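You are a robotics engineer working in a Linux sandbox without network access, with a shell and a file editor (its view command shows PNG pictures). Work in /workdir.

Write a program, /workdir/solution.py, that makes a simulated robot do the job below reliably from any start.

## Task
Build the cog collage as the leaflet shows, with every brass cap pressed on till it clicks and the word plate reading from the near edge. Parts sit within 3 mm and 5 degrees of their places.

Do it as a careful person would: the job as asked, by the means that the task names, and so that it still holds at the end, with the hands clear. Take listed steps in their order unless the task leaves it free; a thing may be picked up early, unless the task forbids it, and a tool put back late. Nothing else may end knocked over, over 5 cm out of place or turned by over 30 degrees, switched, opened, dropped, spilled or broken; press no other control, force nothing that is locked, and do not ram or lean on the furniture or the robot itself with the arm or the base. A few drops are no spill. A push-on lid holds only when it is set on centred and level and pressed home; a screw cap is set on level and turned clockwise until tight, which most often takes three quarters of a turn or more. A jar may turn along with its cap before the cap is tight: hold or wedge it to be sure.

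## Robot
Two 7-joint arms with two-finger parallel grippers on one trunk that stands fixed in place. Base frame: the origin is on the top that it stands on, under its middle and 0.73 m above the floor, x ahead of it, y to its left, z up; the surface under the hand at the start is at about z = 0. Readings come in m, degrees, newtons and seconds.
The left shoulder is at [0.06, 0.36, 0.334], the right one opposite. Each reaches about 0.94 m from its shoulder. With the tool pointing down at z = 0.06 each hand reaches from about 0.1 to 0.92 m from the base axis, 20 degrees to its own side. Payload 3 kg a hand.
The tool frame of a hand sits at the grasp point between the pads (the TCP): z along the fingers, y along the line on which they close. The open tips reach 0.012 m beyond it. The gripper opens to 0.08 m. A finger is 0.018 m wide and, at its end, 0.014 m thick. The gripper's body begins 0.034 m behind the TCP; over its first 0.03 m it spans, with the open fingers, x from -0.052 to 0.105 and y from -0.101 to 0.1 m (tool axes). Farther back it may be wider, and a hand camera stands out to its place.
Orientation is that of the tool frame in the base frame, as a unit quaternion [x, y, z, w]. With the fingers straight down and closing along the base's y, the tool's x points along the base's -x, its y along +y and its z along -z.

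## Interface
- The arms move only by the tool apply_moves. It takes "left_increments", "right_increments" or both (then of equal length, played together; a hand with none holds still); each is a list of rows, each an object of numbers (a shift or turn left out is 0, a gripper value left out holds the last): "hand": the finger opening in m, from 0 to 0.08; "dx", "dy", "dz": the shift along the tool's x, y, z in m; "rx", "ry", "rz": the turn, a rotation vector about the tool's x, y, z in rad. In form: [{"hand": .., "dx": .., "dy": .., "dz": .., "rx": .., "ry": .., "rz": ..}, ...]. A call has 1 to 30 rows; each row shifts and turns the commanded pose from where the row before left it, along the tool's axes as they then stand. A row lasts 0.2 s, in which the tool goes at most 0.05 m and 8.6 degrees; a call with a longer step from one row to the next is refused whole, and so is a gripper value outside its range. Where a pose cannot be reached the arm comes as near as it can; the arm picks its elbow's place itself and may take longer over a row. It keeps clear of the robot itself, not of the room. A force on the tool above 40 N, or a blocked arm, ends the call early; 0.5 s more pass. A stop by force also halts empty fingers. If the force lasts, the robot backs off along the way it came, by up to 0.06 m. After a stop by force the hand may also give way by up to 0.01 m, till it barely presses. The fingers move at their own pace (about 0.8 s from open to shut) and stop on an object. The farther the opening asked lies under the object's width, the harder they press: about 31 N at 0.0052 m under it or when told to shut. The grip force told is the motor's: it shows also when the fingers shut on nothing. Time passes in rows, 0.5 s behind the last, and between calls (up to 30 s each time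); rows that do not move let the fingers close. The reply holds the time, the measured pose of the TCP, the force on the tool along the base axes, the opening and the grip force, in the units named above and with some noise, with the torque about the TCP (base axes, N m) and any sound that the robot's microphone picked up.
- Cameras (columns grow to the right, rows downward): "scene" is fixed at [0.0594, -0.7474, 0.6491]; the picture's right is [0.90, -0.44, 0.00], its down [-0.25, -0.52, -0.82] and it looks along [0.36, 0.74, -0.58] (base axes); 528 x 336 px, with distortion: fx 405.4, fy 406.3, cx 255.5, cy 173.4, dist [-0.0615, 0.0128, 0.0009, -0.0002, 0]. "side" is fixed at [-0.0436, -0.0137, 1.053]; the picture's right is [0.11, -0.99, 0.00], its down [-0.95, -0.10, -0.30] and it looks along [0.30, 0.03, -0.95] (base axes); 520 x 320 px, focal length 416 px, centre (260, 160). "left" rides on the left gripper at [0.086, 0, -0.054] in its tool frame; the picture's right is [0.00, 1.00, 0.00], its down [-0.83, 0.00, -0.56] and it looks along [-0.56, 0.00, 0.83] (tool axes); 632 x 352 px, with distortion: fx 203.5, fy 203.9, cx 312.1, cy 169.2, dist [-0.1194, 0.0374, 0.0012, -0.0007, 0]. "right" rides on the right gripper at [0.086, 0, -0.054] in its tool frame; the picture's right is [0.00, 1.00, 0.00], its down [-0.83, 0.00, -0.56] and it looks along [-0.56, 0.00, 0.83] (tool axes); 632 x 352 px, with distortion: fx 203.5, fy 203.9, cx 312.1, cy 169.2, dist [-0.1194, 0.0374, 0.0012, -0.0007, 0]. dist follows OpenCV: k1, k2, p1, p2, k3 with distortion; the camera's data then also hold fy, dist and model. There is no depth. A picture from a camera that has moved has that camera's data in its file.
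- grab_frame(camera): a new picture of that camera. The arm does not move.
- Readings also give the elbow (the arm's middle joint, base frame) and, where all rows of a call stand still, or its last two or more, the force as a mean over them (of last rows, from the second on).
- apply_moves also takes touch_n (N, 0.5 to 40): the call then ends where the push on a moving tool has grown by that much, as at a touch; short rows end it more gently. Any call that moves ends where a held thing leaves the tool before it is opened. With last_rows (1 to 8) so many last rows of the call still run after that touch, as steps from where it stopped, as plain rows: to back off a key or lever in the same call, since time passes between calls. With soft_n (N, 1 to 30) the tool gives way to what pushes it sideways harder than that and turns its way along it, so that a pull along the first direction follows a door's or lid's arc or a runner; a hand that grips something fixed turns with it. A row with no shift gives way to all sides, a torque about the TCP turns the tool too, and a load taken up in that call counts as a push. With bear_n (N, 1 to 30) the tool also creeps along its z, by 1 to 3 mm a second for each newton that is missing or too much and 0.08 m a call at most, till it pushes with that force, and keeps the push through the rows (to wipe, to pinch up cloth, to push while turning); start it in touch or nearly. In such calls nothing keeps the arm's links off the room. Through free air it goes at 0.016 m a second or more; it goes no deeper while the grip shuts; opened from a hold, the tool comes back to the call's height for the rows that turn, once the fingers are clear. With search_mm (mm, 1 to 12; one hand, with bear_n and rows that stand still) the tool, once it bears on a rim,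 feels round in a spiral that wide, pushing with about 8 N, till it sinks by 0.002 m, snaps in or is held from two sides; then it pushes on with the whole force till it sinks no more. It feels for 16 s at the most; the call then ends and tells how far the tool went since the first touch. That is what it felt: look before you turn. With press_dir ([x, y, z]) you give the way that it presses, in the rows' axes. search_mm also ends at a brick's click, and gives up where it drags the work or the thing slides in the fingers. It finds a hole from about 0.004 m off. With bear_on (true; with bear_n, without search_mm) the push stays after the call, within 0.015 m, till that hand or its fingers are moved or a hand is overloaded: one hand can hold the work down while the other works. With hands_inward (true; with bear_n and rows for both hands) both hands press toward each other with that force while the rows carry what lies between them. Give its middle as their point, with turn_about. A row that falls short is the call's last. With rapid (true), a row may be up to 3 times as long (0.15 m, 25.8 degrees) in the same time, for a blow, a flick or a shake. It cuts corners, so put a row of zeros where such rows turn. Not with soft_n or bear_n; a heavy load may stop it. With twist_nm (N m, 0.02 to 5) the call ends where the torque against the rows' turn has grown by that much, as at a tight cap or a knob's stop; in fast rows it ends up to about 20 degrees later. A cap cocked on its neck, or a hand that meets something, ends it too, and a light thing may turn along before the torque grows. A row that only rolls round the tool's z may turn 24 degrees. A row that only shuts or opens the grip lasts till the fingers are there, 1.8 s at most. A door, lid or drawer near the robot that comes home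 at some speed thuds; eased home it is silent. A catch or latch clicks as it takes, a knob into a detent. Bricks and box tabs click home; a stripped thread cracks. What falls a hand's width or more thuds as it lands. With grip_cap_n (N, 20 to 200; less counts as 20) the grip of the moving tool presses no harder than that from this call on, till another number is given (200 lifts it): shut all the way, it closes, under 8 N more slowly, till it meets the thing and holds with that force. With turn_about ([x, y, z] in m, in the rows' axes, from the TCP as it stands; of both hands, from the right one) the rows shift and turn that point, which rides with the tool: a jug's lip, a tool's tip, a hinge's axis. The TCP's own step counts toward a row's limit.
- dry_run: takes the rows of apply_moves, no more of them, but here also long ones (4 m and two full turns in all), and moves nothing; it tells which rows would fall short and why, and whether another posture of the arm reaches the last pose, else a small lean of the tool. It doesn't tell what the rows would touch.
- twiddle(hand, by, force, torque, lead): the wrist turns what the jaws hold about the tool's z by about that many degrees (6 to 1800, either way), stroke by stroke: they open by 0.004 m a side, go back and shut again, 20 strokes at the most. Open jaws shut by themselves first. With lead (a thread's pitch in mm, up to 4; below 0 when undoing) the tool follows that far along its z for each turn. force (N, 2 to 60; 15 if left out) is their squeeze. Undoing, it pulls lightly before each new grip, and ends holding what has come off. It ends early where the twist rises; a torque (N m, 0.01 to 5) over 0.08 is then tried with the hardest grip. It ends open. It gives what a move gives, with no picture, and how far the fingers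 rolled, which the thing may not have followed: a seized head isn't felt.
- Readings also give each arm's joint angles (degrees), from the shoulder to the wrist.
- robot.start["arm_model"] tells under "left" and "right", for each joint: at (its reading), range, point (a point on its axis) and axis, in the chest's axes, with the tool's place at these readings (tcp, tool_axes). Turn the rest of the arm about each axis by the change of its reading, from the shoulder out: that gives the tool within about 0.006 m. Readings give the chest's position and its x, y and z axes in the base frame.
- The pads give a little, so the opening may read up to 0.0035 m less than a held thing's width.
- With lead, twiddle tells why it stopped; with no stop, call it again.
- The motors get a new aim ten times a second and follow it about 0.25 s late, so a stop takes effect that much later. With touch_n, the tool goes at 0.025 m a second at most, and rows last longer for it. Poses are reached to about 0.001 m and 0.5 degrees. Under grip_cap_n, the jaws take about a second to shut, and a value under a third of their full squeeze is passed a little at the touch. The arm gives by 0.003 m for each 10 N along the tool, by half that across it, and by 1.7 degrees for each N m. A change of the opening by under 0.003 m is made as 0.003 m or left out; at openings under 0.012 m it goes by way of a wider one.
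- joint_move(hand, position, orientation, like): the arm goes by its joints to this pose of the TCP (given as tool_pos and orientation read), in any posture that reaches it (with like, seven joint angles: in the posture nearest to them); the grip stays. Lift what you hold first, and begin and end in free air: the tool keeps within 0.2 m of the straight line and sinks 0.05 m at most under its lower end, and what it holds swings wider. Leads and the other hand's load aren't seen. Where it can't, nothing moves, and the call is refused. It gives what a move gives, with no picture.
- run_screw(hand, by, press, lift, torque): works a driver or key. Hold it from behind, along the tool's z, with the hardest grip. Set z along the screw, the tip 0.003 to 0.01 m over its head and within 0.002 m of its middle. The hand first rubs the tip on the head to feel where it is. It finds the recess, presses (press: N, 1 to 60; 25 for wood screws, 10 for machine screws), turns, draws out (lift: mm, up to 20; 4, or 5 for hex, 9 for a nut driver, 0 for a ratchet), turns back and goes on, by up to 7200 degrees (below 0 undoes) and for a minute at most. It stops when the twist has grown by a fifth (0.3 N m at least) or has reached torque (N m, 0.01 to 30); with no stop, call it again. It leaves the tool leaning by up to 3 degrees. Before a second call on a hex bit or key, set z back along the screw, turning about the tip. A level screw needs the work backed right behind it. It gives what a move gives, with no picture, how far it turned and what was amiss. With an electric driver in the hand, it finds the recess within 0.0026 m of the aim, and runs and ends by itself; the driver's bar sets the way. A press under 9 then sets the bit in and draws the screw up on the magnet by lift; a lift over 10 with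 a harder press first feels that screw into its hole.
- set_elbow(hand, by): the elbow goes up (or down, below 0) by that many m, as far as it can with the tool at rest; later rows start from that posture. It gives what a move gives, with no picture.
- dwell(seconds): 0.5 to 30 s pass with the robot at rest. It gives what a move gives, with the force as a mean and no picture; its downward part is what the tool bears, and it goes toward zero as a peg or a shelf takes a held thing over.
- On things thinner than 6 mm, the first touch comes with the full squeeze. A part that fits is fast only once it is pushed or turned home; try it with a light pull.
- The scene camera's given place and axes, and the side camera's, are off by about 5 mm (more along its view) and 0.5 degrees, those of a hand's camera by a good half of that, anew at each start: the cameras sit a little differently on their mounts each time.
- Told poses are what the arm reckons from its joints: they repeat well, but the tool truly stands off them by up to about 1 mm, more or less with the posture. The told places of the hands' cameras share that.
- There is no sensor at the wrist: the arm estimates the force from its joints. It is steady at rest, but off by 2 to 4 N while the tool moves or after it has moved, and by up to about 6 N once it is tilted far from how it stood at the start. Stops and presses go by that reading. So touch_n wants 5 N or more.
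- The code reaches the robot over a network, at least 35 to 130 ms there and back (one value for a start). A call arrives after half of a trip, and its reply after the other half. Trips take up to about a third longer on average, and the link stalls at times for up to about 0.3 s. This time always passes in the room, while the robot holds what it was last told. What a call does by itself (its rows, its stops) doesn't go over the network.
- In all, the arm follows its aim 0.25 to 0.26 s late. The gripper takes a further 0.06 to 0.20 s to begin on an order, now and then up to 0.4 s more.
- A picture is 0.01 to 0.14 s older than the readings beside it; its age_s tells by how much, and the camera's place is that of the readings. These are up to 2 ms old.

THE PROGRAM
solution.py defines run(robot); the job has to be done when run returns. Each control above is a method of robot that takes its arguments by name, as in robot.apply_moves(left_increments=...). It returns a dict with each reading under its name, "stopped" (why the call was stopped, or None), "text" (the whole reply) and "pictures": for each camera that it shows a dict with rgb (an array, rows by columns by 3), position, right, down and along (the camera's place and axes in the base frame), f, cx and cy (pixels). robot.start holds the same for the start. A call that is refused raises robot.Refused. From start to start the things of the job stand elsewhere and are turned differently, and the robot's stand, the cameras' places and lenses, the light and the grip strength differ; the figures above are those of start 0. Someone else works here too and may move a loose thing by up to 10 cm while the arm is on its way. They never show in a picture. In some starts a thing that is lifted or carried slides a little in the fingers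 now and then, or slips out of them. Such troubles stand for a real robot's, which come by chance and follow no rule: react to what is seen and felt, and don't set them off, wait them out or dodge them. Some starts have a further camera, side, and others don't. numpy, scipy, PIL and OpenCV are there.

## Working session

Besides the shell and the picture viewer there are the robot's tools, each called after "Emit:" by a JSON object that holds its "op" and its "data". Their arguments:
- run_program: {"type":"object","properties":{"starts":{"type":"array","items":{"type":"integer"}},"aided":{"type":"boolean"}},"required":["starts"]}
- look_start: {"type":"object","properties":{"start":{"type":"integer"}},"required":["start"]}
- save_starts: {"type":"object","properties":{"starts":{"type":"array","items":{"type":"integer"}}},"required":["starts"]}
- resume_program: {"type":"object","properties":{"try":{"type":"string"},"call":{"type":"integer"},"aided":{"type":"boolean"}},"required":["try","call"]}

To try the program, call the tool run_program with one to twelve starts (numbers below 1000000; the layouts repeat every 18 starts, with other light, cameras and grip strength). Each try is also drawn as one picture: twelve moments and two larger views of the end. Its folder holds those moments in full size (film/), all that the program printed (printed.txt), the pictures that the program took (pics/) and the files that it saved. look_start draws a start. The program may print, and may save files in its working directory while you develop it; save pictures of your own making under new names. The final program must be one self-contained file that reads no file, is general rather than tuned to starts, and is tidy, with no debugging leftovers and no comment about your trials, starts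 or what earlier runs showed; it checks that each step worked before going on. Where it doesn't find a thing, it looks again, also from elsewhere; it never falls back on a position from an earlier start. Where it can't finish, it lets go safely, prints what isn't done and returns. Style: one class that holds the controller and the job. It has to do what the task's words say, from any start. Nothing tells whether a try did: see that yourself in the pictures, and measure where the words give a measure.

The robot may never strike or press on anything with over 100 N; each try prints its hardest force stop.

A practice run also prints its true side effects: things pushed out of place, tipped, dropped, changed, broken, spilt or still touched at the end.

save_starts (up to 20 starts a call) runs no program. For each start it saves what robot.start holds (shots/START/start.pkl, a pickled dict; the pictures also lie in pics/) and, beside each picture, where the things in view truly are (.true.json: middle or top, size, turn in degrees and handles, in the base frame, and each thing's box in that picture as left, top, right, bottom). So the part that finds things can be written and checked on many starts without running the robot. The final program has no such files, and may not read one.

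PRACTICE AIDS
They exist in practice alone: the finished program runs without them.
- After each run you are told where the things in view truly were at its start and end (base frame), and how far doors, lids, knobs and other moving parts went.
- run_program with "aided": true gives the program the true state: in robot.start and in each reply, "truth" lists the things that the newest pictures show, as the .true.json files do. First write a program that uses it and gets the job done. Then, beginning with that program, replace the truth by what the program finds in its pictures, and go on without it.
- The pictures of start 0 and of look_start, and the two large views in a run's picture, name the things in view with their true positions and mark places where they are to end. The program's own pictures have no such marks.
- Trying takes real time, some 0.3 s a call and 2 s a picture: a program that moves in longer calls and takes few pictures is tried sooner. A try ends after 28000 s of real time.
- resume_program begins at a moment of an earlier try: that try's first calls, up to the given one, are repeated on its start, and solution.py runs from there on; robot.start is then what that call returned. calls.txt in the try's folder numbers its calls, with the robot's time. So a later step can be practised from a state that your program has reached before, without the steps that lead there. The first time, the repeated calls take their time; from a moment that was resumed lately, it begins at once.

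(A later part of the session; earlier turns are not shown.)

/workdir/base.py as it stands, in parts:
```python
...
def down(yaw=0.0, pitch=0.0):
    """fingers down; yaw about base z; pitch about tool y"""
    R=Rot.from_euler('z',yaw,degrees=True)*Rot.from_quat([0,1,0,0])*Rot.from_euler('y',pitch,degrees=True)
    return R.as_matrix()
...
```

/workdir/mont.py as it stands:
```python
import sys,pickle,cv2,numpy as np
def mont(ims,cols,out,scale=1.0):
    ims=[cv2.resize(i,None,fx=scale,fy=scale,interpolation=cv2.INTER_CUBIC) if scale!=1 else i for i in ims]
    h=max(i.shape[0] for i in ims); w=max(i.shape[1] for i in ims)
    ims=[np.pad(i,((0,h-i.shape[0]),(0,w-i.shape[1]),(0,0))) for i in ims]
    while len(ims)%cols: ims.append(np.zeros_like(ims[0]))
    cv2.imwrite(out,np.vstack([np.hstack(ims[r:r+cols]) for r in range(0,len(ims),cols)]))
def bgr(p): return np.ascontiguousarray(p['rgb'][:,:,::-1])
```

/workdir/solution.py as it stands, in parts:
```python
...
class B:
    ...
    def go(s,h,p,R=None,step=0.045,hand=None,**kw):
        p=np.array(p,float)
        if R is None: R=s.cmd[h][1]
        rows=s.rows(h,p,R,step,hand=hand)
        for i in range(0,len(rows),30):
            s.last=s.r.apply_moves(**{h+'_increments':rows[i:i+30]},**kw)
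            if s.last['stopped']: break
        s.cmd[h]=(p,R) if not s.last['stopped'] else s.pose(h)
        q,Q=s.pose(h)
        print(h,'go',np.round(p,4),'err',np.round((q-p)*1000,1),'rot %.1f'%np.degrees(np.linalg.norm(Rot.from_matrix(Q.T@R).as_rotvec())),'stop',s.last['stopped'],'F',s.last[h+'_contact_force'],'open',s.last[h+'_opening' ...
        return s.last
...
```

```bash
cd /workdir; cat > cal0.py <<'E'
from mont import *
from scipy.spatial.transform import Rotation as Rot
from scipy.optimize import least_squares
def KD(p):
    return np.array([[p['f'],0,p['cx']],[0,p.get('fy',p['f']),p['cy']],[0,0,1.]]),np.array(p.get('dist',np.zeros(5)),float)
def proj(p,R,c,X):
    K,D=KD(p)
    Y=(X-c)@R
    x=Y[...,0]/Y[...,2]; y=Y[...,1]/Y[...,2]; r2=x*x+y*y
    k=1+D[0]*r2+D[1]*r2*r2+D[4]*r2**3
    u=x*k+2*D[2]*x*y+D[3]*(r2+2*x*x); v=y*k+D[2]*(r2+2*y*y)+2*D[3]*x*y
    return np.stack([K[0,0]*u+K[0,2],K[1,1]*v+K[1,2]],-1)
def told(p):
    R=np.stack([p['right'],p['down'],p['along']],1); return Rot.from_matrix(R).as_matrix(),np.array(p['position'])
def ortho(p,R,c,z,x0,x1,y0,y1,res):
    xs=np.arange(x1,x0,-res); ys=np.arange(y1,y0,-res)
    X=np.stack(np.broadcast_arrays(xs[:,None],ys[None,:],z),-1)
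    uv=proj(p,R,c,X).astype(np.float32)
    return cv2.remap(bgr(p),uv[...,0],uv[...,1],cv2.INTER_CUBIC)
if __name__=='__main__':
    S=pickle.load(open('runs/003_start0/shots.pkl','rb'))[:6]
    for s in S:
        p=s['pic']; R,c=told(p); r=s['read']
        Q=Rot.from_quat(r['right_orientation']).as_matrix()
        print(np.round(Q.T@(c-r['right_tool_pos']),4), np.round((Q.T@R).ravel(),4))
    mont([ortho(s['pic'],*told(s['pic']),0.023,0.2,0.42,-0.15,0.13,0.0005) for s in S],3,'v/a.png')
E
python3 cal0.py
```

```text
Traceback (most recent call last):
  File "/workdir/cal0.py", line 24, in <module>
    Q=Rot.from_quat(r['right_orientation']).as_matrix()
                    ~^^^^^^^^^^^^^^^^^^^^^
KeyError: 'right_orientation'
```

View /workdir/v/a.png

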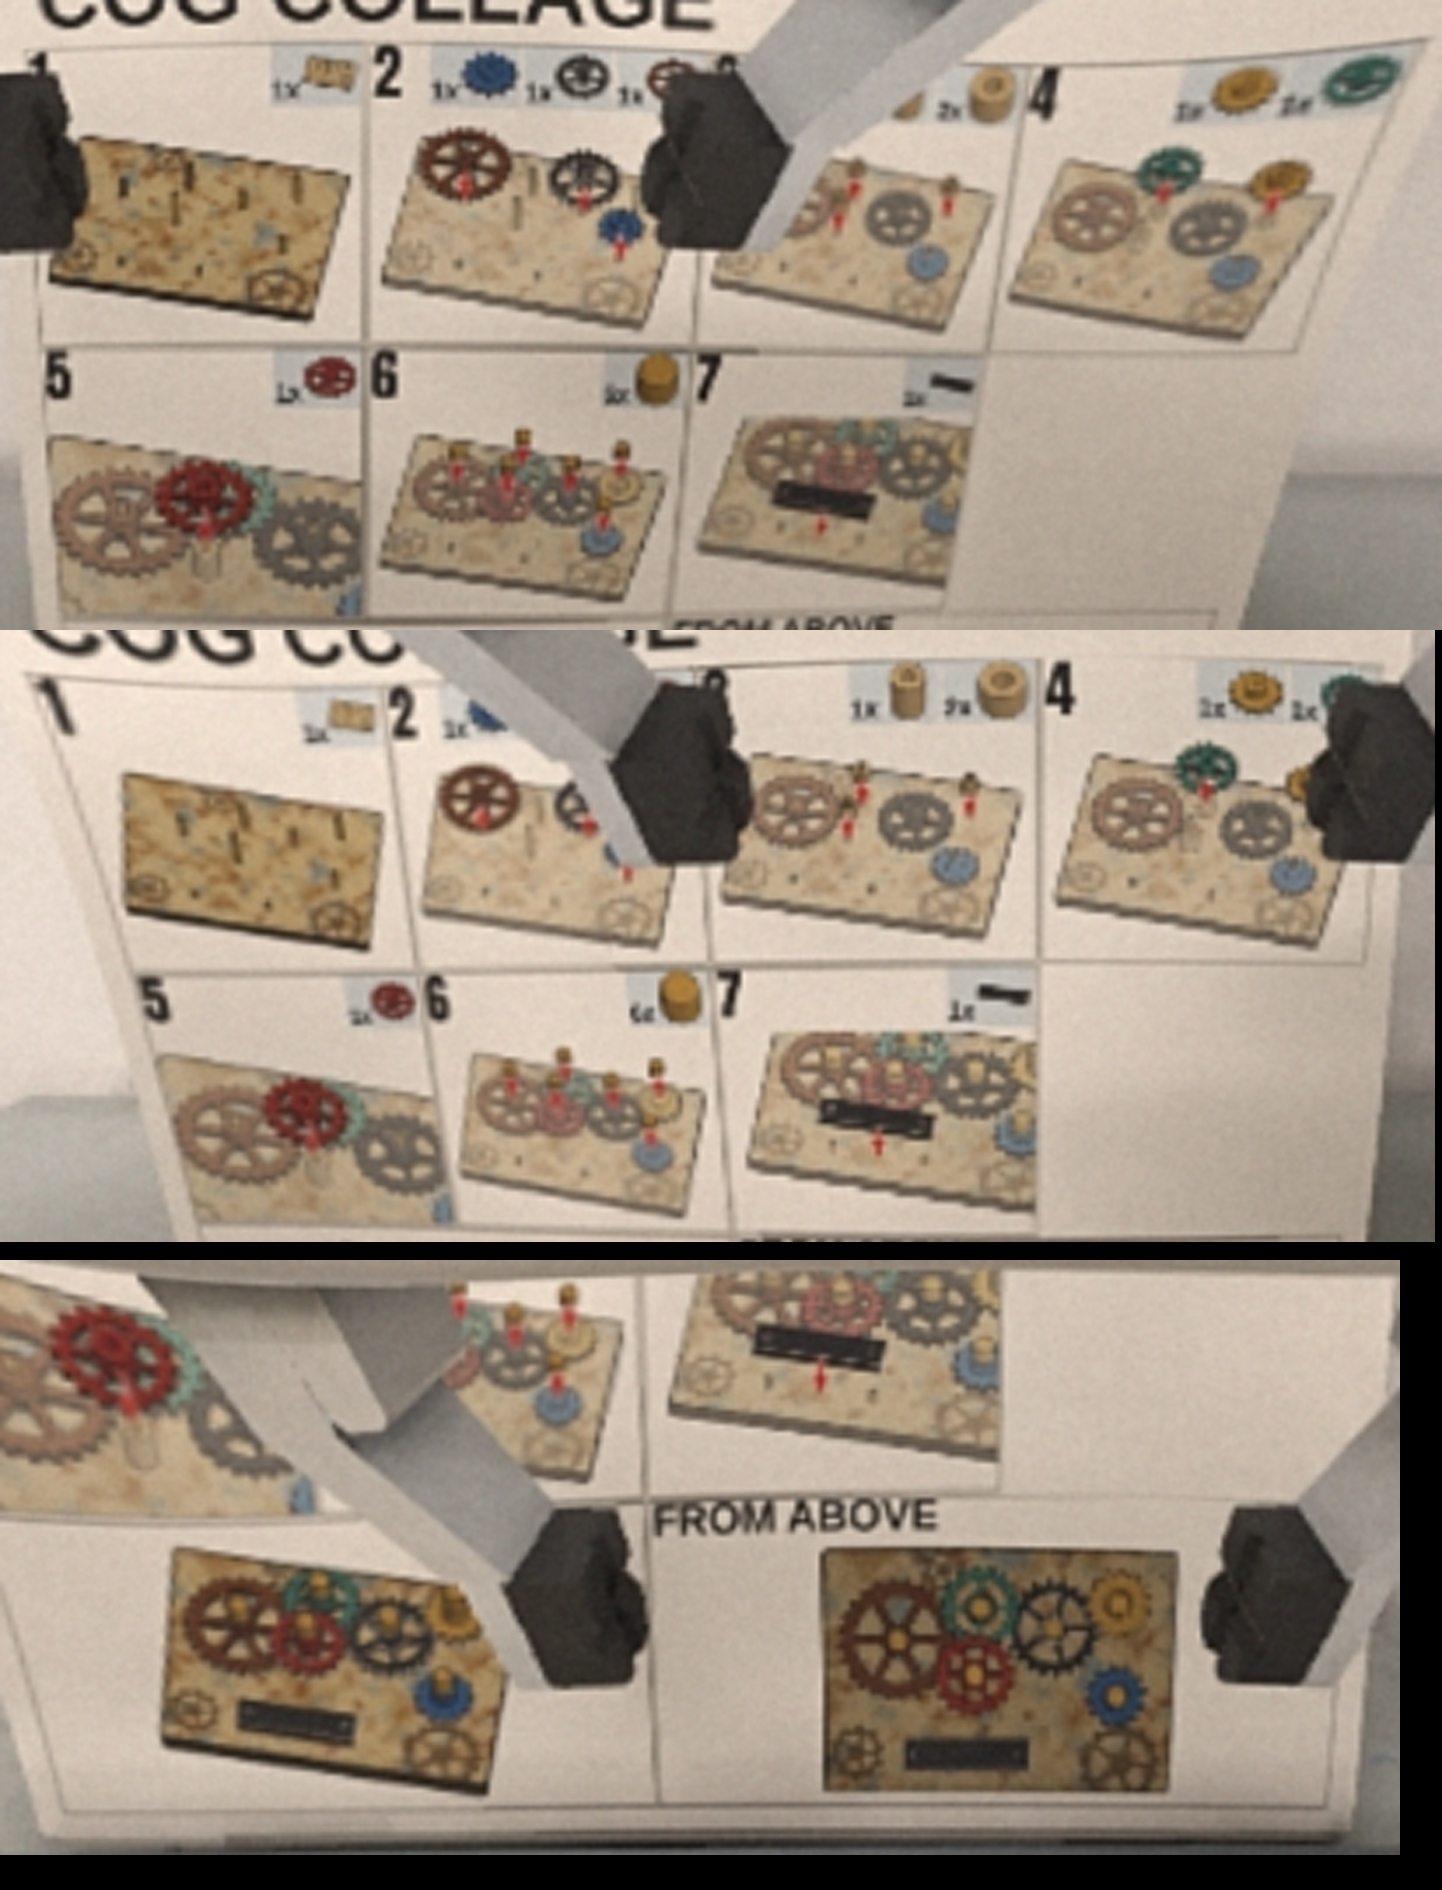

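```bash
cd /workdir; python3 - <<'E'
from cal0 import *
S=pickle.load(open('runs/003_start0/shots.pkl','rb'))[:6]
print(S[0]['read'].keys(), S[0]['read']['text'][:300])
for i in range(0,18,2):
    s=pickle.load(open(f'shots/{i}/start.pkl','rb'))
    for h in ('left','right'):
        p=s['pictures'][h]; R,c=told(p)
        Q=Rot.from_quat(s[h+'_orientation']).as_matrix()
        print(i,h,np.round(Q.T@(c-s[h+'_tool_pos']),4), np.round((Q.T@R)[:,2],4),p['f'],p['fy'],p['cx'],p['cy'],p['dist'])
mont([ortho(s['pic'],*told(s['pic']),0.023,0.2,0.42,-0.15,0.13,0.0005) for s in S],3,'v/a.png')
E
```

```text
dict_keys(['stopped', 'text', 'taken', 'truth']) taken
0 left [ 0.0862 -0.0005 -0.0536] [-5.601e-01 -2.000e-04  8.284e-01] 203.5 203.9 312.1 169.2 [-0.1194  0.0374  0.0012 -0.0007  0.    ]
0 right [ 0.0862  0.0005 -0.0545] [-0.5601 -0.0009  0.8284] 203.5 203.9 312.1 169.2 [-0.1194  0.0374  0.0012 -0.0007  0.    ]
2 left [ 0.087   0.0012 -0.0532] [-5.626e-01 -6.000e-04  8.267e-01] 203.5 203.9 312.1 169.2 [-0.1194  0.0374  0.0012 -0.0007  0.    ]
2 right [ 0.0858  0.     -0.0547] [-0.5612 -0.      0.8277] 203.5 203.9 312.1 169.2 [-0.1194  0.0374  0.0012 -0.0007  0.    ]
4 left [ 0.0867 -0.0004 -0.0535] [-5.631e-01  2.000e-04  8.264e-01] 203.5 203.9 312.1 169.2 [-0.1194  0.0374  0.0012 -0.0007  0.    ]
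4 right [ 0.0862  0.0005 -0.0547] [-0.5624 -0.      0.8269] 203.5 203.9 312.1 169.2 [-0.1194  0.0374  0.0012 -0.0007  0.    ]
6 left [ 0.0855 -0.0001 -0.0536] [-5.628e-01  2.000e-04  8.266e-01] 203.5 203.9 312.1 169.2 [-0.1194  0.0374  0.0012 -0.0007  0.    ]
6 right [ 0.0867 -0.0003 -0.0545] [-5.628e-01  6.000e-04  8.266e-01] 203.5 203.9 312.1 169.2 [-0.1194  0.0374  0.0012 -0.0007  0.    ]
8 left [ 0.0873 -0.0004 -0.0536] [-0.5628  0.      0.8266] 203.5 203.9 312.1 169.2 [-0.1194  0.0374  0.0012 -0.0007  0.    ]
8 right [ 0.0858  0.0005 -0.0546] [-5.627e-01  2.000e-04  8.267e-01] 203.5 203.9 312.1 169.2 [-0.1194  0.0374  0.0012 -0.0007  0.    ]
10 left [ 0.0856 -0.0009 -0.0537] [-5.627e-01 -2.000e-04  8.267e-01] 203.5 203.9 312.1 169.2 [-0.1194  0.0374  0.0012 -0.0007  0.    ]
10 right [ 0.0865  0.0005 -0.0549] [-0.5625  0.      0.8268] 203.5 203.9 312.1 169.2 [-0.1194  0.0374  0.0012 -0.0007  0.    ]
12 left [ 0.0867  0.0005 -0.0536] [-5.622e-01 -3.000e-04  8.270e-01] 203.5 203.9 312.1 169.2 [-0.1194  0.0374  0.0012 -0.0007  0.    ]
12 right [ 0.0859 -0.0001 -0.0546] [-5.626e-01 -5.000e-04  8.267e-01] 203.5 203.9 312.1 169.2 [-0.1194  0.0374  0.0012 -0.0007  0.    ]
14 left [ 0.0862 -0.001  -0.0537] [-0.5624  0.0009  0.8268] 203.5 203.9 312.1 169.2 [-0.1194  0.0374  0.0012 -0.0007  0.    ]
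14 right [ 0.0866  0.0004 -0.0546] [-0.5628  0.0011  0.8266] 203.5 203.9 312.1 169.2 [-0.1194  0.0374  0.0012 -0.0007  0.    ]
16 left [ 0.0863 -0.0007 -0.0538] [-0.5626 -0.001   0.8267] 203.5 203.9 312.1 169.2 [-0.1194  0.0374  0.0012 -0.0007  0.    ]
16 right [ 0.0864  0.0001 -0.0545] [-5.626e-01 -2.000e-04  8.268e-01] 203.5 203.9 312.1 169.2 [-0.1194  0.0374  0.0012 -0.0007  0.    ]
```

View /workdir/v/a.png

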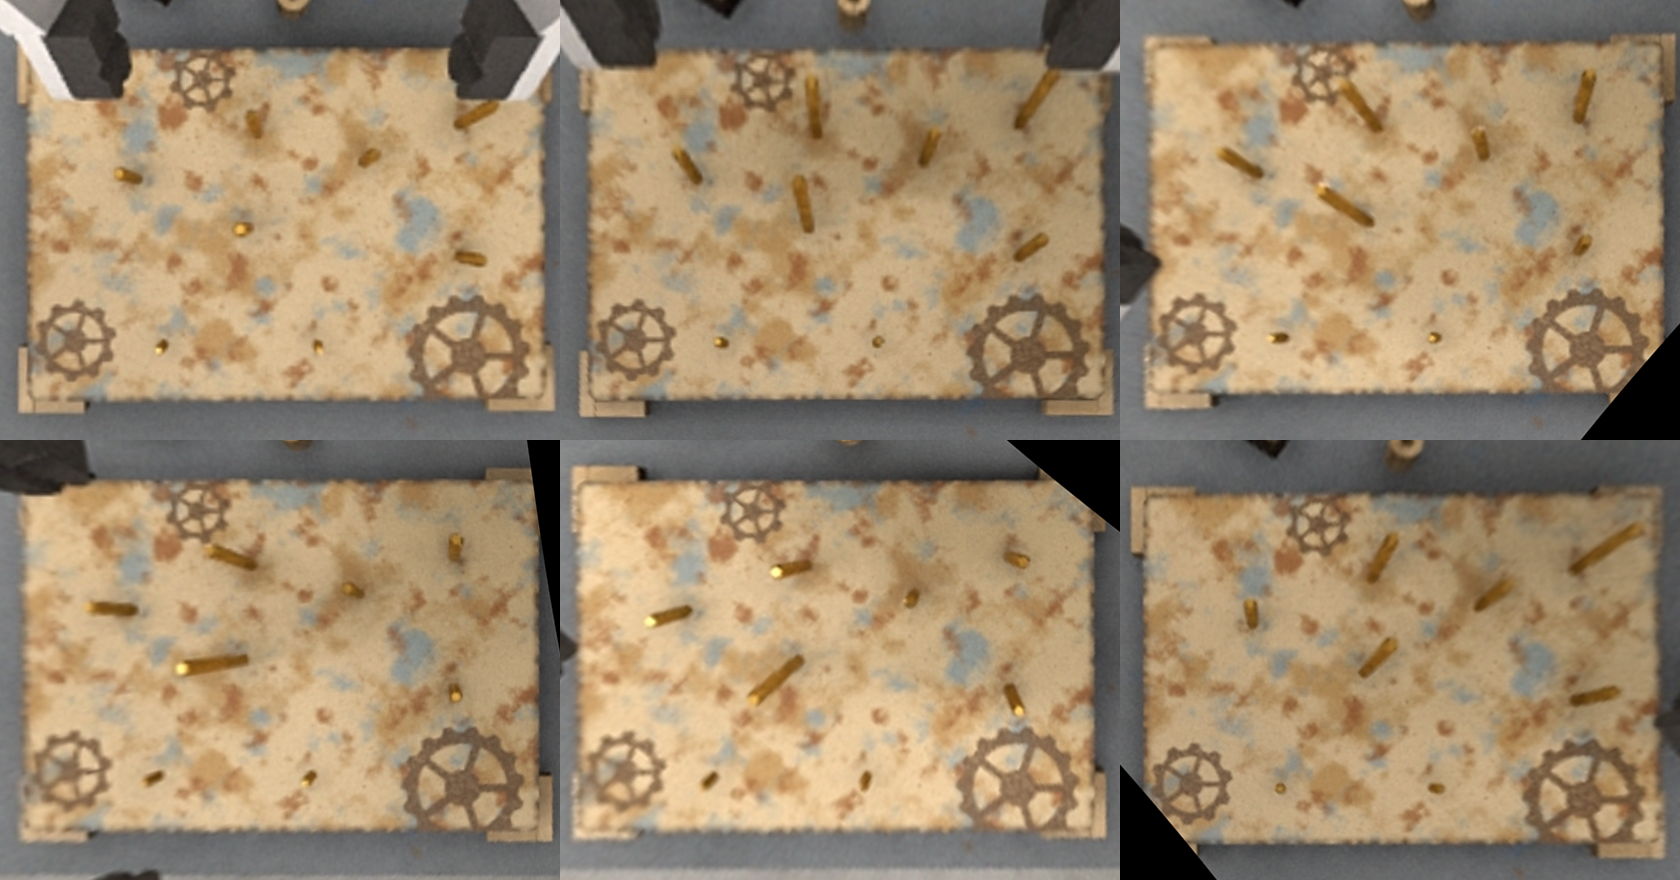

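```bash
cd /workdir; cat > kin.py <<'E'
import numpy as np
from scipy.spatial.transform import Rotation as Rot
class Arm:
    def __init__(s,start,h):
        m=start['arm_model'][h]; c=np.array(start['chest position'])
        s.at=np.radians(m['at']); s.lim=np.radians(m['range'])
        s.pt=np.array(m['point'])+c; s.ax=np.array(m['axis'],float); s.ax/=np.linalg.norm(s.ax,axis=1)[:,None]
        s.tcp=np.array(m['tcp'])+c; s.R0=Rot.from_matrix(np.array(m['tool_axes']).T).as_matrix()
    def fk(s,q):
        q=np.atleast_2d(q); n=len(q)
        R=np.tile(np.eye(3),(n,1,1)); t=np.zeros((n,3)); P=[];A=[]
        for j in range(7):
            P.append(R@s.pt[j]+t); A.append(R@s.ax[j])
            Rj=Rot.from_rotvec(np.outer(q[:,j]-s.at[j],s.ax[j])).as_matrix()
            t=t+np.einsum('nij,nj->ni',R,s.pt[j]-Rj@s.pt[j]); R=R@Rj
        return R@s.tcp+t,R@s.R0,np.stack(P,1),np.stack(A,1)
    def ik(s,p,R,q,it=40):
        q=np.atleast_2d(q).copy()
        for _ in range(it):
            x,Q,P,A=s.fk(q)
            e=np.hstack([p-x,0.3*Rot.from_matrix(R@Q.transpose(0,2,1)).as_rotvec()])
            J=np.concatenate([np.cross(A,x[:,None]-P),0.3*A],2).transpose(0,2,1)
            d=np.einsum('nij,ni->nj',J,np.linalg.solve(J@J.transpose(0,2,1)+1e-4*np.eye(6),e[...,None])[...,0])
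            d*=np.minimum(1,0.5/(np.abs(d).max(1,keepdims=True)+1e-9))
            q=np.clip(q+d,s.lim[:,0],s.lim[:,1])
        return q,np.linalg.norm(e,axis=1)
E
python3 - <<'E'
from kin import *
import pickle,re,json,glob,time
from base import down
s=pickle.load(open('shots/0/start.pkl','rb'))
A={h:Arm(s,h) for h in ('left','right')}
E=[]
for l in open('runs/003_start0/printed.txt'):
    m=re.match(r'(\w+) go \[(.*?)\] err \[(.*?)\].*J \[(.*?)\]',l)
    if m:
        p=np.array(m[2].split(),float)+np.array(m[3].split(),float)/1000; q=np.radians(eval(m[4]))
        E.append(A[m[1]].fk(q)[0][0]-p)
print('fk err mm',np.abs(E).max(0)*1000,np.std(E,0)*1000)
for h in A:
  for q in ([0,0,0,0,0,0,0],[0,0,0,90,0,90,0]):
    x,R,P,ax=A[h].fk(np.radians(q)); print(h,q,x.round(4),R.round(2).tolist()); print(np.hstack([P[0],ax[0]]).round(4))
for f in glob.glob('shots/*/pics/*.true.json'):
    for t in json.load(open(f))['things']:
        if 'leaf' in t['name']: print(f,t)
E
```

```text
fk err mm [0.8967313  1.0351361  0.70146451] [0.32773484 0.29302802 0.26888716]
left [0, 0, 0, 0, 0, 0, 0] [[-0.028   0.3601  1.241 ]] [[[1.0, 0.0, -0.0], [-0.0, 1.0, -0.0], [0.0, 0.0, 1.0]]]
[[ 6.000e-02  3.601e-01  3.340e-01  0.000e+00  0.000e+00 -1.000e+00]
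 [ 6.000e-02  3.601e-01  3.340e-01  1.000e-04  1.000e+00  0.000e+00]
 [ 6.000e-02  3.601e-01  6.500e-01  0.000e+00 -0.000e+00 -1.000e+00]
 [ 1.425e-01  3.601e-01  6.501e-01 -1.000e-04  1.000e+00  0.000e+00]
 [ 6.000e-02  3.601e-01  1.034e+00  0.000e+00  1.000e-04 -1.000e+00]
 [ 6.000e-02  3.601e-01  1.034e+00 -1.000e-04  1.000e+00  1.000e-04]
 [-2.800e-02  3.600e-01  1.141e+00  0.000e+00  1.000e-04 -1.000e+00]]
left [0, 0, 0, 90, 0, 90, 0] [[0.6145 0.3601 0.5256]] [[[-1.0, -0.0, 0.0], [-0.0, 1.0, 0.0], [-0.0, 0.0, -1.0]]]
[[ 6.000e-02  3.601e-01  3.340e-01  0.000e+00  0.000e+00 -1.000e+00]
 [ 6.000e-02  3.601e-01  3.340e-01  1.000e-04  1.000e+00  0.000e+00]
 [ 6.000e-02  3.601e-01  6.500e-01  0.000e+00 -0.000e+00 -1.000e+00]
 [ 1.425e-01  3.601e-01  6.501e-01 -1.000e-04  1.000e+00  0.000e+00]
 [ 5.265e-01  3.601e-01  7.326e-01 -1.000e+00 -0.000e+00 -0.000e+00]
 [ 5.265e-01  3.601e-01  7.326e-01 -0.000e+00  1.000e+00  0.000e+00]
 [ 6.145e-01  3.601e-01  6.256e-01 -0.000e+00 -0.000e+00  1.000e+00]]
right [0, 0, 0, 0, 0, 0, 0] [[-0.0281 -0.3598  1.2412]] [[[1.0, 0.0, 0.0], [-0.0, 1.0, 0.0], [-0.0, -0.0, 1.0]]]
[[ 6.0000e-02 -3.5990e-01  3.3400e-01  0.0000e+00  0.0000e+00  1.0000e+00]
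 [ 6.0000e-02 -3.5990e-01  3.3400e-01  1.0000e-04  1.0000e+00  0.0000e+00]
 [ 6.0000e-02 -3.5990e-01  6.5000e-01 -1.0000e-04 -0.0000e+00  1.0000e+00]
 [ 1.4240e-01 -3.5990e-01  6.5010e-01  1.0000e-04  1.0000e+00 -0.0000e+00]
 [ 5.9900e-02 -3.5980e-01  1.0341e+00  0.0000e+00  1.0000e-04  1.0000e+00]
 [ 5.9900e-02 -3.5980e-01  1.0341e+00  2.0000e-04  1.0000e+00 -1.0000e-04]
 [-2.8100e-02 -3.5980e-01  1.1412e+00  1.0000e-04  1.0000e-04  1.0000e+00]]
right [0, 0, 0, 90, 0, 90, 0] [[ 0.6145 -0.36    0.5255]] [[[-1.0, 0.0, -0.0], [0.0, 1.0, -0.0], [0.0, -0.0, -1.0]]]
[[ 6.000e-02 -3.599e-01  3.340e-01  0.000e+00  0.000e+00  1.000e+00]
 [ 6.000e-02 -3.599e-01  3.340e-01  1.000e-04  1.000e+00  0.000e+00]
 [ 6.000e-02 -3.599e-01  6.500e-01 -1.000e-04 -0.000e+00  1.000e+00]
 [ 1.424e-01 -3.599e-01  6.501e-01  1.000e-04  1.000e+00 -0.000e+00]
 [ 5.265e-01 -3.599e-01  7.326e-01  1.000e+00 -1.000e-04 -0.000e+00]
 [ 5.265e-01 -3.599e-01  7.326e-01  0.000e+00  1.000e+00 -1.000e-04]
 [ 6.144e-01 -3.599e-01  6.255e-01 -1.000e-04 -2.000e-04 -1.000e+00]]
shots/3/pics/000_side.true.json {'name': 'collage leaflet', 'centre': [0.613, -0.01, 0.133], 'size': [0.42, 0.193, 0.265], 'yaw': -90.0, 'tilt': 0, 'foot_top_z': [0.0, 0.265], 'box': [239, 38, 362, 143]}
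shots/3/pics/000_scene.true.json {'name': 'collage leaflet', 'centre': [0.613, -0.01, 0.133], 'size': [0.42, 0.193, 0.265], 'yaw': -90.0, 'tilt': 0, 'foot_top_z': [0.0, 0.265], 'box': [295, 72, 408, 249]}
shots/3/pics/000_right.true.json {'name': 'collage leaflet', 'centre': [0.613, -0.01, 0.133], 'size': [0.42, 0.193, 0.265], 'yaw': -90.0, 'tilt': 0, 'foot_top_z': [0.0, 0.265], 'box': [367, -144, 1581, 279]}
shots/3/pics/000_left.true.json {'name': 'collage leaflet', 'centre': [0.613, -0.01, 0.133], 'size': [0.42, 0.193, 0.265], 'yaw': -90.0, 'tilt': 0, 'foot_top_z': [0.0, 0.265], 'box': [-528, -98, 311, 242]}
shots/4/pics/000_side.true.json {'name': 'collage leaflet', 'centre': [0.62, -0.027, 0.133], 'size': [0.42, 0.193, 0.265], 'yaw': -90.0, 'tilt': 0, 'foot_top_z': [0.0, 0.265], 'box': [213, 0, 380, 91]}
shots/4/pics/000_scene.true.json {'name': 'collage leaflet', 'centre': [0.62, -0.027, 0.133], 'size': [0.42, 0.193, 0.265], 'yaw': -90.0, 'tilt': 0, 'foot_top_z': [0.0, 0.265], 'box': [296, 81, 398, 212]}
shots/4/pics/000_right.true.json {'name': 'collage leaflet', 'centre': [0.62, -0.027, 0.133], 'size': [0.42, 0.193, 0.265], 'yaw': -90.0, 'tilt': 0, 'foot_top_z': [0.0, 0.265], 'box': [379, 62, 1000, 324]}
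shots/4/pics/000_left.true.json {'name': 'collage leaflet', 'centre': [0.62, -0.027, 0.133], 'size': [0.42, 0.193, 0.265], 'yaw': -90.0, 'tilt': 0, 'foot_top_z': [0.0, 0.265], 'box': [-1355, -318, 498, 564]}
```

```bash
cd /workdir; cat >> kin.py <<'E'
    def clearance(s,q):
        x,R,P,A=s.fk(q); S=P[:,0]; W=P[:,4]; E=P[:,3]
        pts=[(W,0.055),(W+0.07*A[:,5],0.05),(W-0.07*A[:,5],0.05),(P[:,6],0.048),(P[:,6]-0.107*R[:,:,2],0.05),(P[:,6]-0.16*R[:,:,2],0.045),(0.7*W+0.3*E,0.06)]
        for a,b,c,r in [(0,0.08,-0.06,0.03),(0,-0.08,-0.06,0.03),(-0.02,0,-0.06,0.035),(0.086,0,-0.06,0.03),(0,0,0,0.02)]:
            pts.append((x+R@np.array([a,b,c]),r))
        out=[]
        for p,r in pts:
            d=p-S
            col=np.sqrt(d[:,0]**2+d[:,1]**2+np.maximum(d[:,2],0)**2)-0.07
            t=np.clip(np.einsum('ni,ni->n',d,A[:,1]),-0.07,0.07)
            sh=np.linalg.norm(d-t[:,None]*A[:,1],axis=1)-0.06
            out.append(np.minimum(col,sh)-r)
        return np.min(out,0)
    def margin(s,q):
        return np.degrees(np.minimum(q-s.lim[:,0],s.lim[:,1]-q).min(-1))
    def solve(s,p,R,n=80,seed=0):
        rng=np.random.default_rng(seed)
        q,e=s.ik(np.array(p),R,rng.uniform(s.lim[:,0],s.lim[:,1],(n,7)),50)
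        return q[e<2e-4]
E
python3 - <<'E'
from kin import *
import pickle,time
from base import down
s=pickle.load(open('shots/0/start.pkl','rb'))
A={h:Arm(s,h) for h in ('left','right')}
np.set_printoptions(suppress=True,linewidth=200)
for p in [(.171,.456),(.172,.376),(.156,.279),(.215,.237),(.252,.33)]:
    az=np.degrees(np.arctan2(p[1]-.36,p[0]-.06)); print(p,'az',round(az),'r',round(np.hypot(p[1]-.36,p[0]-.06),3))
    for yaw,pitch in [(0,0),(0,20),(0,40),(90,0),(-90,0),(180,0),(180,-20)]:
        a=A['left']; R=down(az+yaw,pitch)
        t=time.time()
        q=a.solve([*p,0.012],R,200)
        if not len(q): print('  ',yaw,pitch,'none'); continue
        q2,e=a.ik(np.array([*p,0.08]),R,q,20)
        sc=np.minimum(np.minimum(a.margin(q),a.margin(q2))/10,np.minimum(a.clearance(q),a.clearance(q2))/0.02)-100*(e>3e-4)
        i=np.argmax(sc)
        print('  ',yaw,pitch,len(q),np.degrees(q[i]).round(),'m',a.margin(q[i]).round(),a.margin(q2[i]).round(),'cl',a.clearance(q[i]).round(3),a.clearance(q2[i]).round(3),'elbow',a.fk(q[i])[2][0,3].round(2),round(time.time()-t,2))
E
```

```text
(0.171, 0.456) az 41 r 0.147
   0 0 21 [  -4.   18.  -15.  169.  147.    8. -125.] m 5.0 0.0 cl [-0.039] [-0.039] elbow [0.23 0.39 0.61] 0.21
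   0 20 16 [ -33.   31.  -12.  152. -164.  -18. -200.] m 0.0 0.0 cl [-0.014] [-0.013] elbow [0.25 0.5  0.56] 0.2
   0 40 103 [-152.   89.   63.  162.  -84.  106.   54.] m 10.0 8.0 cl [0.019] [0.019] elbow [-0.19  0.57  0.3 ] 0.22
   90 0 19 [ -4.  18. -14. 169. 147.   8. -35.] m 5.0 1.0 cl [-0.033] [-0.033] elbow [0.23 0.39 0.61] 0.21
   -90 0 27 [ -75.   18.   14.  169. -148.    8.   37.] m 5.0 1.0 cl [-0.033] [-0.033] elbow [0.12 0.52 0.61] 0.21
   180 0 12 [ -55.   18.    4.  166. -164.    5.  -26.] m 0.0 0.0 cl [0.022] [0.036] elbow [0.17 0.5  0.61] 0.2
   180 -20 16 [   3.   43.  -53.  162. -109.  -33.  -80.] m 0.0 0.0 cl [0.043] [0.045] elbow [0.32 0.41 0.53] 0.19
(0.172, 0.376) az 8 r 0.113
   0 0 2 [  17.   18.   -9.  172.  163.   10. -147.] m 1.0 0.0 cl [-0.073] [-0.055] elbow [0.23 0.32 0.61] 0.19
   0 20 13 [ 138.  -35. -132.  168.  109.  -22.  -94.] m 6.0 0.0 cl [-0.047] [-0.047] elbow [0.27 0.47 0.56] 0.21
   0 40 83 [-130.   94.   58.  167.  -91.  113.   53.] m 5.0 3.0 cl [-0.014] [-0.014] elbow [-0.09  0.64  0.27] 0.23
   90 0 5 [ 15.  18.  -9. 172. 164.   9. -59.] m 0.0 0.0 cl [-0.067] [-0.049] elbow [0.23 0.33 0.61] 0.19
   -90 0 4 [ -54.   18.   19.  174. -152.   13.   35.] m 0.0 0.0 cl [-0.067] [-0.024] elbow [0.18 0.48 0.61] 0.2
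   180 0 4 [ -33.   18.    9.  172. -163.   10.  -33.] m 1.0 0.0 cl [-0.012] [-0.008] elbow [0.21 0.44 0.61] 0.15
   180 -20 22 [ 148.  -32. -142.  165.  123.  -17.   71.] m 9.0 3.0 cl [0.01] [0.01] elbow [0.28 0.43 0.57] 0.1
(0.156, 0.279) az -40 r 0.126
   0 0 23 [  21.   18.    7.  170. -164.    8. -209.] m 0.0 0.0 cl [-0.06] [-0.055] elbow [0.22 0.29 0.61] 0.11
   0 20 13 [  21.   31.   30.  160.  137.  -17. -126.] m 14.0 5.0 cl [-0.035] [-0.035] elbow [0.26 0.24 0.57] 0.11
   0 40 107 [-39. -63. 119. 166.  76.  80. -50.] m 8.0 3.0 cl [-0.002] [-0.002] elbow [-0.13  0.12  0.44] 0.16
   90 0 13 [  21.   18.    7.  170. -164.    8. -119.] m 0.0 0.0 cl [-0.054] [-0.05] elbow [0.22 0.29 0.61] 0.1
   -90 0 21 [   9.   18.   12.  171. -156.    9.   47.] m 3.0 0.0 cl [-0.054] [-0.054] elbow [0.23 0.32 0.61] 0.1
   180 0 13 [ 164.  -19. -155.  174. -144.   14.  -67.] m 0.0 0.0 cl [-0.005] [-0.012] elbow [0.24 0.37 0.61] 0.09
   180 -20 18 [  57.   31.  -27.  159. -141.  -17.  -49.] m 15.0 5.0 cl [0.022] [0.022] elbow [0.21 0.19 0.57] 0.12
(0.215, 0.237) az -38 r 0.198
   0 0 31 [  66.   19.   -8.  164.  134.    4. -114.] m 10.0 3.0 cl [0.012] [0.012] elbow [0.14 0.2  0.61] 0.1
   0 20 98 [  96.  -99. -118.  168. -104.  106.   49.] m 0.0 0.0 cl [0.03] [-0.001] elbow [0.16 0.66 0.25] 0.1
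   0 40 106 [-43. -82. 114. 154.  76.  96. -53.] m 17.0 16.0 cl [0.071] [0.071] elbow [-0.12  0.09  0.35] 0.11
   90 0 32 [  11.   19.    7.  163. -134.    3. -156.] m 11.0 2.0 cl [0.018] [0.018] elbow [0.24 0.31 0.61] 0.1
   -90 0 39 [   9.   19.    9.  164. -133.    4.   22.] m 10.0 8.0 cl [0.018] [0.018] elbow [0.24 0.32 0.61] 0.1
   180 0 41 [ -54.   34.   54.  172. -114.   30. -106.] m 2.0 0.0 cl [0.005] [0.042] elbow [0.24 0.5  0.57] 0.1
   180 -20 72 [  96.  -99. -118.  168. -104.  106. -131.] m 0.0 0.0 cl [0.03] [-0.001] elbow [0.16 0.66 0.25] 0.1
(0.252, 0.33) az -9 r 0.194
   0 0 27 [   1.   20.   -1.  159. -160.   -1. -209.] m 0.0 0.0 cl [0.008] [0.01] elbow [0.25 0.36 0.6 ] 0.09
   0 20 89 [  66.  -99. -119.  168. -105.  107.   49.] m 0.0 0.0 cl [0.028] [-0.003] elbow [-0.    0.67  0.25] 0.1
   0 40 104 [-71. -83. 114. 154.  76.  97. -53.] m 16.0 16.0 cl [0.067] [0.067] elbow [0.03 0.03 0.34] 0.1
   90 0 32 [ -13.   19.    5.  163. -140.    2. -148.] m 11.0 0.0 cl [0.014] [0.015] elbow [0.24 0.4  0.61] 0.1
   -90 0 38 [ -55.   22.   35.  169. -120.   14.   -0.] m 5.0 0.0 cl [0.014] [0.011] elbow [0.2  0.48 0.6 ] 0.1
   180 0 41 [ -21.   19.   10.  164. -134.    4.  -67.] m 10.0 7.0 cl [0.069] [0.053] elbow [0.23 0.41 0.61] 0.09
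   180 -20 75 [  66.  -99. -119.  168. -105.  107. -131.] m 0.0 0.0 cl [0.028] [-0.003] elbow [-0.    0.67  0.25] 0.1
```

```bash
cd /workdir; cat > base2.py <<'E'
import pickle,time,cv2
def down(yaw=0.0, pitch=0.0, roll=0.0):
    R=Rot.from_euler('z',yaw,degrees=True)*Rot.from_quat([0,1,0,0])*Rot.from_euler('y',pitch,degrees=True)*Rot.from_euler('x',roll,degrees=True)
    return R.as_matrix()
CAM=np.array([0.086,0,-0.054])
class B:
    def __init__(s,robot):
        s.r=robot; s.last=robot.start; s.shots=[]; s.arm={h:Arm(robot.start,h) for h in ('left','right')}
        s.cmd={h:s.pose(h) for h in ('left','right')}
    def pose(s,h):
        return np.array(s.last[h+'_tool_pos']),Rot.from_quat(s.last[h+'_orientation']).as_matrix()
    def q(s,h): return np.radians(s.last[h+'_joint angles'])
    def rows(s,h,p,R,step=0.045,rstep=8.0,hand=None):
        p0,R0=s.cmd[h]
        rv=Rot.from_matrix(R0.T@R).as_rotvec()
        n=max(1,int(np.ceil(max(np.linalg.norm(p-p0)/step,np.degrees(np.linalg.norm(rv))/rstep))))
        rows=[];Rc=R0
        for i in range(n):
            d=Rc.T@(p-p0)/n
            row=dict(dx=d[0],dy=d[1],dz=d[2],rx=rv[0]/n,ry=rv[1]/n,rz=rv[2]/n)
            row={k:float(v) for k,v in row.items()}
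            if hand is not None: row['hand']=hand
            rows.append(row); Rc=Rc@Rot.from_rotvec(rv/n).as_matrix()
        return rows
    def report(s,h,what,p,R):
        q,Q=s.pose(h); e=np.degrees(np.linalg.norm(Rot.from_matrix(Q.T@R).as_rotvec()))
        bad=s.last['stopped'] or np.linalg.norm(q-p)>0.003 or e>2
        s.cmd[h]=(p,R) if not bad else s.pose(h)
        extra=[l for l in s.last['text'].split('\n') if not l.startswith(('left_','right_','time_s','chest','left joints','right joints'))]
        print(h,what,np.round(p,4),'err',np.round((q-p)*1000,1),'rot %.1f'%e,s.last['stopped'] or '','F',s.last[h+'_contact_force'],'o',s.last[h+'_opening'],'J',np.round(s.last[h+'_joint angles']).astype(int),'t',s.last['time_s'],extra or '')
        return not bad
    def go(s,h,p,R=None,step=0.045,hand=None,still=0,**kw):
        p=np.array(p,float)
        if R is None: R=s.cmd[h][1]
        rows=s.rows(h,p,R,step,hand=hand)+[{'dz':0.0}]*still
        for i in range(0,len(rows),30):
            s.last=s.r.apply_moves(**{h+'_increments':rows[i:i+30]},**kw)
            if s.last['stopped']: break
        return s.report(h,'go',p,R)
    def jm(s,h,p,R,like=None):
        p=np.array(p,float)
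        kw={} if like is None else dict(like=[float(v) for v in np.degrees(like)])
        try: s.last=s.r.joint_move(hand=h,position=p.tolist(),orientation=Rot.from_matrix(R).as_quat().tolist(),**kw)
        except s.r.Refused as e:
            print('REFUSED',h,p,e); return False
        return s.report(h,'jm',p,R)
    def dry(s,h,p,R):
        t=time.time(); r=s.r.dry_run(**{h+'_increments':s.rows(h,np.array(p,float),R,0.1,20)})
        print('DRY',h,p,{k:v for k,v in r.items() if k!='truth'}); return r
    def shot(s,cam,tag=''):
        r=s.r.grab_frame(camera=cam)
        p=r['pictures'][cam]
        s.shots.append(dict(tag=tag,cam=cam,pic=p,truth=r.get('truth'),read={k:v for k,v in s.last.items() if k!='pictures'}))
        return p
    def look(s,h,target,dist,yaw,pitch,tag):
        R=down(yaw,pitch)
        cam=np.array(target)-R@np.array([-0.56,0,0.8285])*dist
        s.go(h,cam-R@CAM,R)
        s.shot(h,tag)
    def save(s):
        pickle.dump(s.shots,open('shots.pkl','wb'))
E
cat > exp3.py <<'E'
def best(a,p,R,near=None):
    q=a.solve(p,R,200)
    if not len(q): return None
    sc=np.minimum(a.margin(q)/10,a.clearance(q)/0.02)
    return q[np.argmax(sc)]
def run(robot):
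    b=B(robot)
    b.go('left',[0.45,0.45,0.3],down())
    b.go('right',[0.40,-0.2,0.30],down())
    b.go('right',[0.3,0.1,0.15],down(60))
    for p in [(.215,.237),(.156,.279),(.172,.376),(.171,.456),(.254,.433)]:
        for yaw,pitch in [(180,0),(180,-20),(135,-20)]:
            b.dry('right',[*p,0.015],down(yaw,pitch))
    b.go('right',[0.40,-0.3,0.30],down())
    b.go('left',[0.35,0.35,0.15],down())
    for p in [(.215,.237),(.156,.279),(.172,.376),(.171,.456),(.254,.433)]:
        az=np.degrees(np.arctan2(p[1]-.36,p[0]-.06))
        for yaw,pitch in [(179,0),(179,-20)]:
            b.dry('left',[*p,0.015],down(az+yaw,pitch))
    a=b.arm['left']
    for p in [(.171,.456),(.172,.376),(.156,.279)]:
        az=np.degrees(np.arctan2(p[1]-.36,p[0]-.06)); R=down(az+180,-20)
        u=np.array([np.cos(np.radians(az)),np.sin(np.radians(az)),0])
        q=best(a,[*p,0.05],R)
        p1=np.array([*p,0.10])+0.12*u
        q1=a.ik(p1,R,q)[0][0]
        print('plan',np.degrees(q).round(),np.degrees(q1).round())
        if b.jm('left',p1,R,q1):
            b.shot('scene')
            b.go('left',[*p,0.05],R)
            b.shot('left','near'); b.shot('scene'); b.shot('side')
            b.dry('left',[*p,0.015],R)
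            b.go('left',p1,R)
        b.jm('left',[0.38,0.36,0.15],down(),np.radians([0,0,0,150,0,30,0]))
    b.save()
E
cat kin.py base2.py exp3.py > solution.py
```

```text
(no output)
```

Emit:
{"op": "run_program", "data": {"starts": [0]}}

```text
start 0: the program ran to its end; ended at 42 s after 50 calls; force stops 0; side effects: none; picture: runs/004_start0/film.png
truly, at the start (base frame, m): brown cog middle [0.41, -0.225, 0.018], turned -90.0 degrees; black cog middle [0.215, 0.237, 0.018], turned 89.0 degrees; blue cog middle [0.395, 0.29, 0.018], turned -56.0 degrees; teal cog middle [0.233, -0.208, 0.018], turned 140.0 degrees; short cog spacer middle [0.423, -0.014, 0.016], turned 143.0 degrees; gold cog middle [0.437, 0.199, 0.018], turned -115.0 degrees; short cog spacer middle [0.465, -0.068, 0.016], turned 51.0 degrees; red cog middle [0.334, -0.323, 0.018], turned -62.0 degrees; tall cog spacer middle [0.306, -0.169, 0.021], turned 144.0 degrees; black word plate middle [0.456, 0.082, 0.016], turned 56.0 degrees; brass post cap middle [0.254, 0.433, 0.007], turned -105.0 degrees; brass post cap middle [0.286, 0.28, 0.018], turned -172.0 degrees; brass post cap middle [0.338, 0.337, 0.018], turned -58.0 degrees; brass post cap middle [0.392, -0.331, 0.018], turned -88.0 degrees; brass post cap middle [0.434, -0.387, 0.018], turned -73.0 degrees; brass post cap middle [0.501, -0.322, 0.018], turned -147.0 degrees
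truly, at the end (base frame, m): brown cog middle [0.41, -0.225, 0.018], turned -90.0 degrees; black cog middle [0.215, 0.237, 0.018], turned 89.0 degrees; blue cog middle [0.395, 0.29, 0.018], turned -56.0 degrees; teal cog middle [0.233, -0.208, 0.018], turned 140.0 degrees; short cog spacer middle [0.423, -0.014, 0.016], turned 143.0 degrees; gold cog middle [0.437, 0.199, 0.018], turned -115.0 degrees; short cog spacer middle [0.465, -0.068, 0.016], turned 51.0 degrees; red cog middle [0.334, -0.323, 0.018], turned -62.0 degrees; tall cog spacer middle [0.306, -0.169, 0.021], turned 144.0 degrees; black word plate middle [0.456, 0.082, 0.016], turned 56.0 degrees; brass post cap middle [0.254, 0.433, 0.007], turned -105.0 degrees; brass post cap middle [0.286, 0.28, 0.018], turned -172.0 degrees; brass post cap middle [0.338, 0.337, 0.018], turned -58.0 degrees; brass post cap middle [0.392, -0.331, 0.018], turned -88.0 degrees; brass post cap middle [0.434, -0.387, 0.018], turned -73.0 degrees; brass post cap middle [0.501, -0.322, 0.018], turned -147.0 degrees
[  20  -21  -76  174  -40   40 -154] t 22.6 ["left hand out of reach, approached as far as the arm can: row 2 (row 2: the arm would meet the robot's body; short by 0.027 m and 0.0 degrees)"]
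DRY left [0.171, 0.456, 0.015] {'stopped': None, 'text': "left hand would fall short: row 1 (row 1: the arm would meet the robot's body; short by 0.089 m and 0.0 degrees; another posture of the arm reaches the last pose)", 'left hand would fall short': "row 1 (row 1: the arm would meet the robot's body; short by 0.089 m and 0.0 degrees; another posture of the arm reaches the last pose)", 'pictures': {}}
left go [0.2618 0.5345 0.1   ] err [ 0.6 -0.3  0.4] rot 0.4  F [-0.8, -1.0, -2.0] o 0.0801 J [  28  -21  -78  165  -31   46 -157] t 24.2 
left jm [0.38 0.36 0.15] err [-0.2  0.3  0.1] rot 0.2  F [1.4, 0.8, -0.3] o 0.0801 J [-15 -19  19 170  12  28  -8] t 28.5 
plan [ 125.  -32. -120.  167.  125.  -28.   69.] [ 136.  -25. -139.  142.  158.  -33.   25.]
left jm [0.2908 0.393  0.1   ] err [-0.3  0.2  0.3] rot 0.2  F [-0.2, 0.0, -1.3] o 0.0801 J [  22  -14  -35  172  -13   40 -171] t 33.2 
left go [0.172 0.376 0.05 ] err [95.4 13.1 40.5] rot 0.1  F [0.0, 0.2, -0.4] o 0.0801 J [  49  -28  -74  174  -44   47 -150] t 35.3 ["left hand out of reach, approached as far as the arm can: row 1 (row 1: the arm would meet the robot's body; short by 0.018 m and 0.0 degrees)"]
DRY left [0.172, 0.376, 0.015] {'stopped': None, 'text': "left hand would fall short: row 1, 2 (row 1: the arm would meet the robot's body; short by 0.061 m and 0.0 degrees; no clear posture reaches the last pose from here; it does with the tool turned by [-23.0, 18.0, 7.0] degrees about the base axes)", 'left hand would fall short': "row 1, 2 (row 1: the arm would meet the robot's body; short by 0.061 m and 0.0 degrees; no clear posture reaches the last pose from here; it does with the tool turned by [-23.0, 18.0, 7.0] degrees about the base axes)", 'pictures': {}}
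left go [0.2908 0.393  0.1   ] err [ 0.  -0.1 -0.4] rot 0.1  F [0.3, -0.4, -0.7] o 0.0801 J [  53  -28  -75  170  -41   48 -152] t 36.8 
left jm [0.38 0.36 0.15] err [ 0.1 -0.5  0. ] rot 0.3  F [0.2, 0.5, 0.7] o 0.0801 J [-16 -18  20 170  14  28  -9] t 41.0 
plan [  64.   24.  -31.  160. -154.  -22.  -33.] [  65.   24.  -29.  139. -164.  -33.  -17.]
REFUSED left [0.24771498 0.20161549 0.1       ] it found no way there; nothing moved
left jm [0.38 0.36 0.15] err [ 0.  -0.4  0. ] rot 0.3  F [0.1, 0.3, 0.8] o 0.0801 J [-16 -18  20 170  14  28  -9] t 42.1
```

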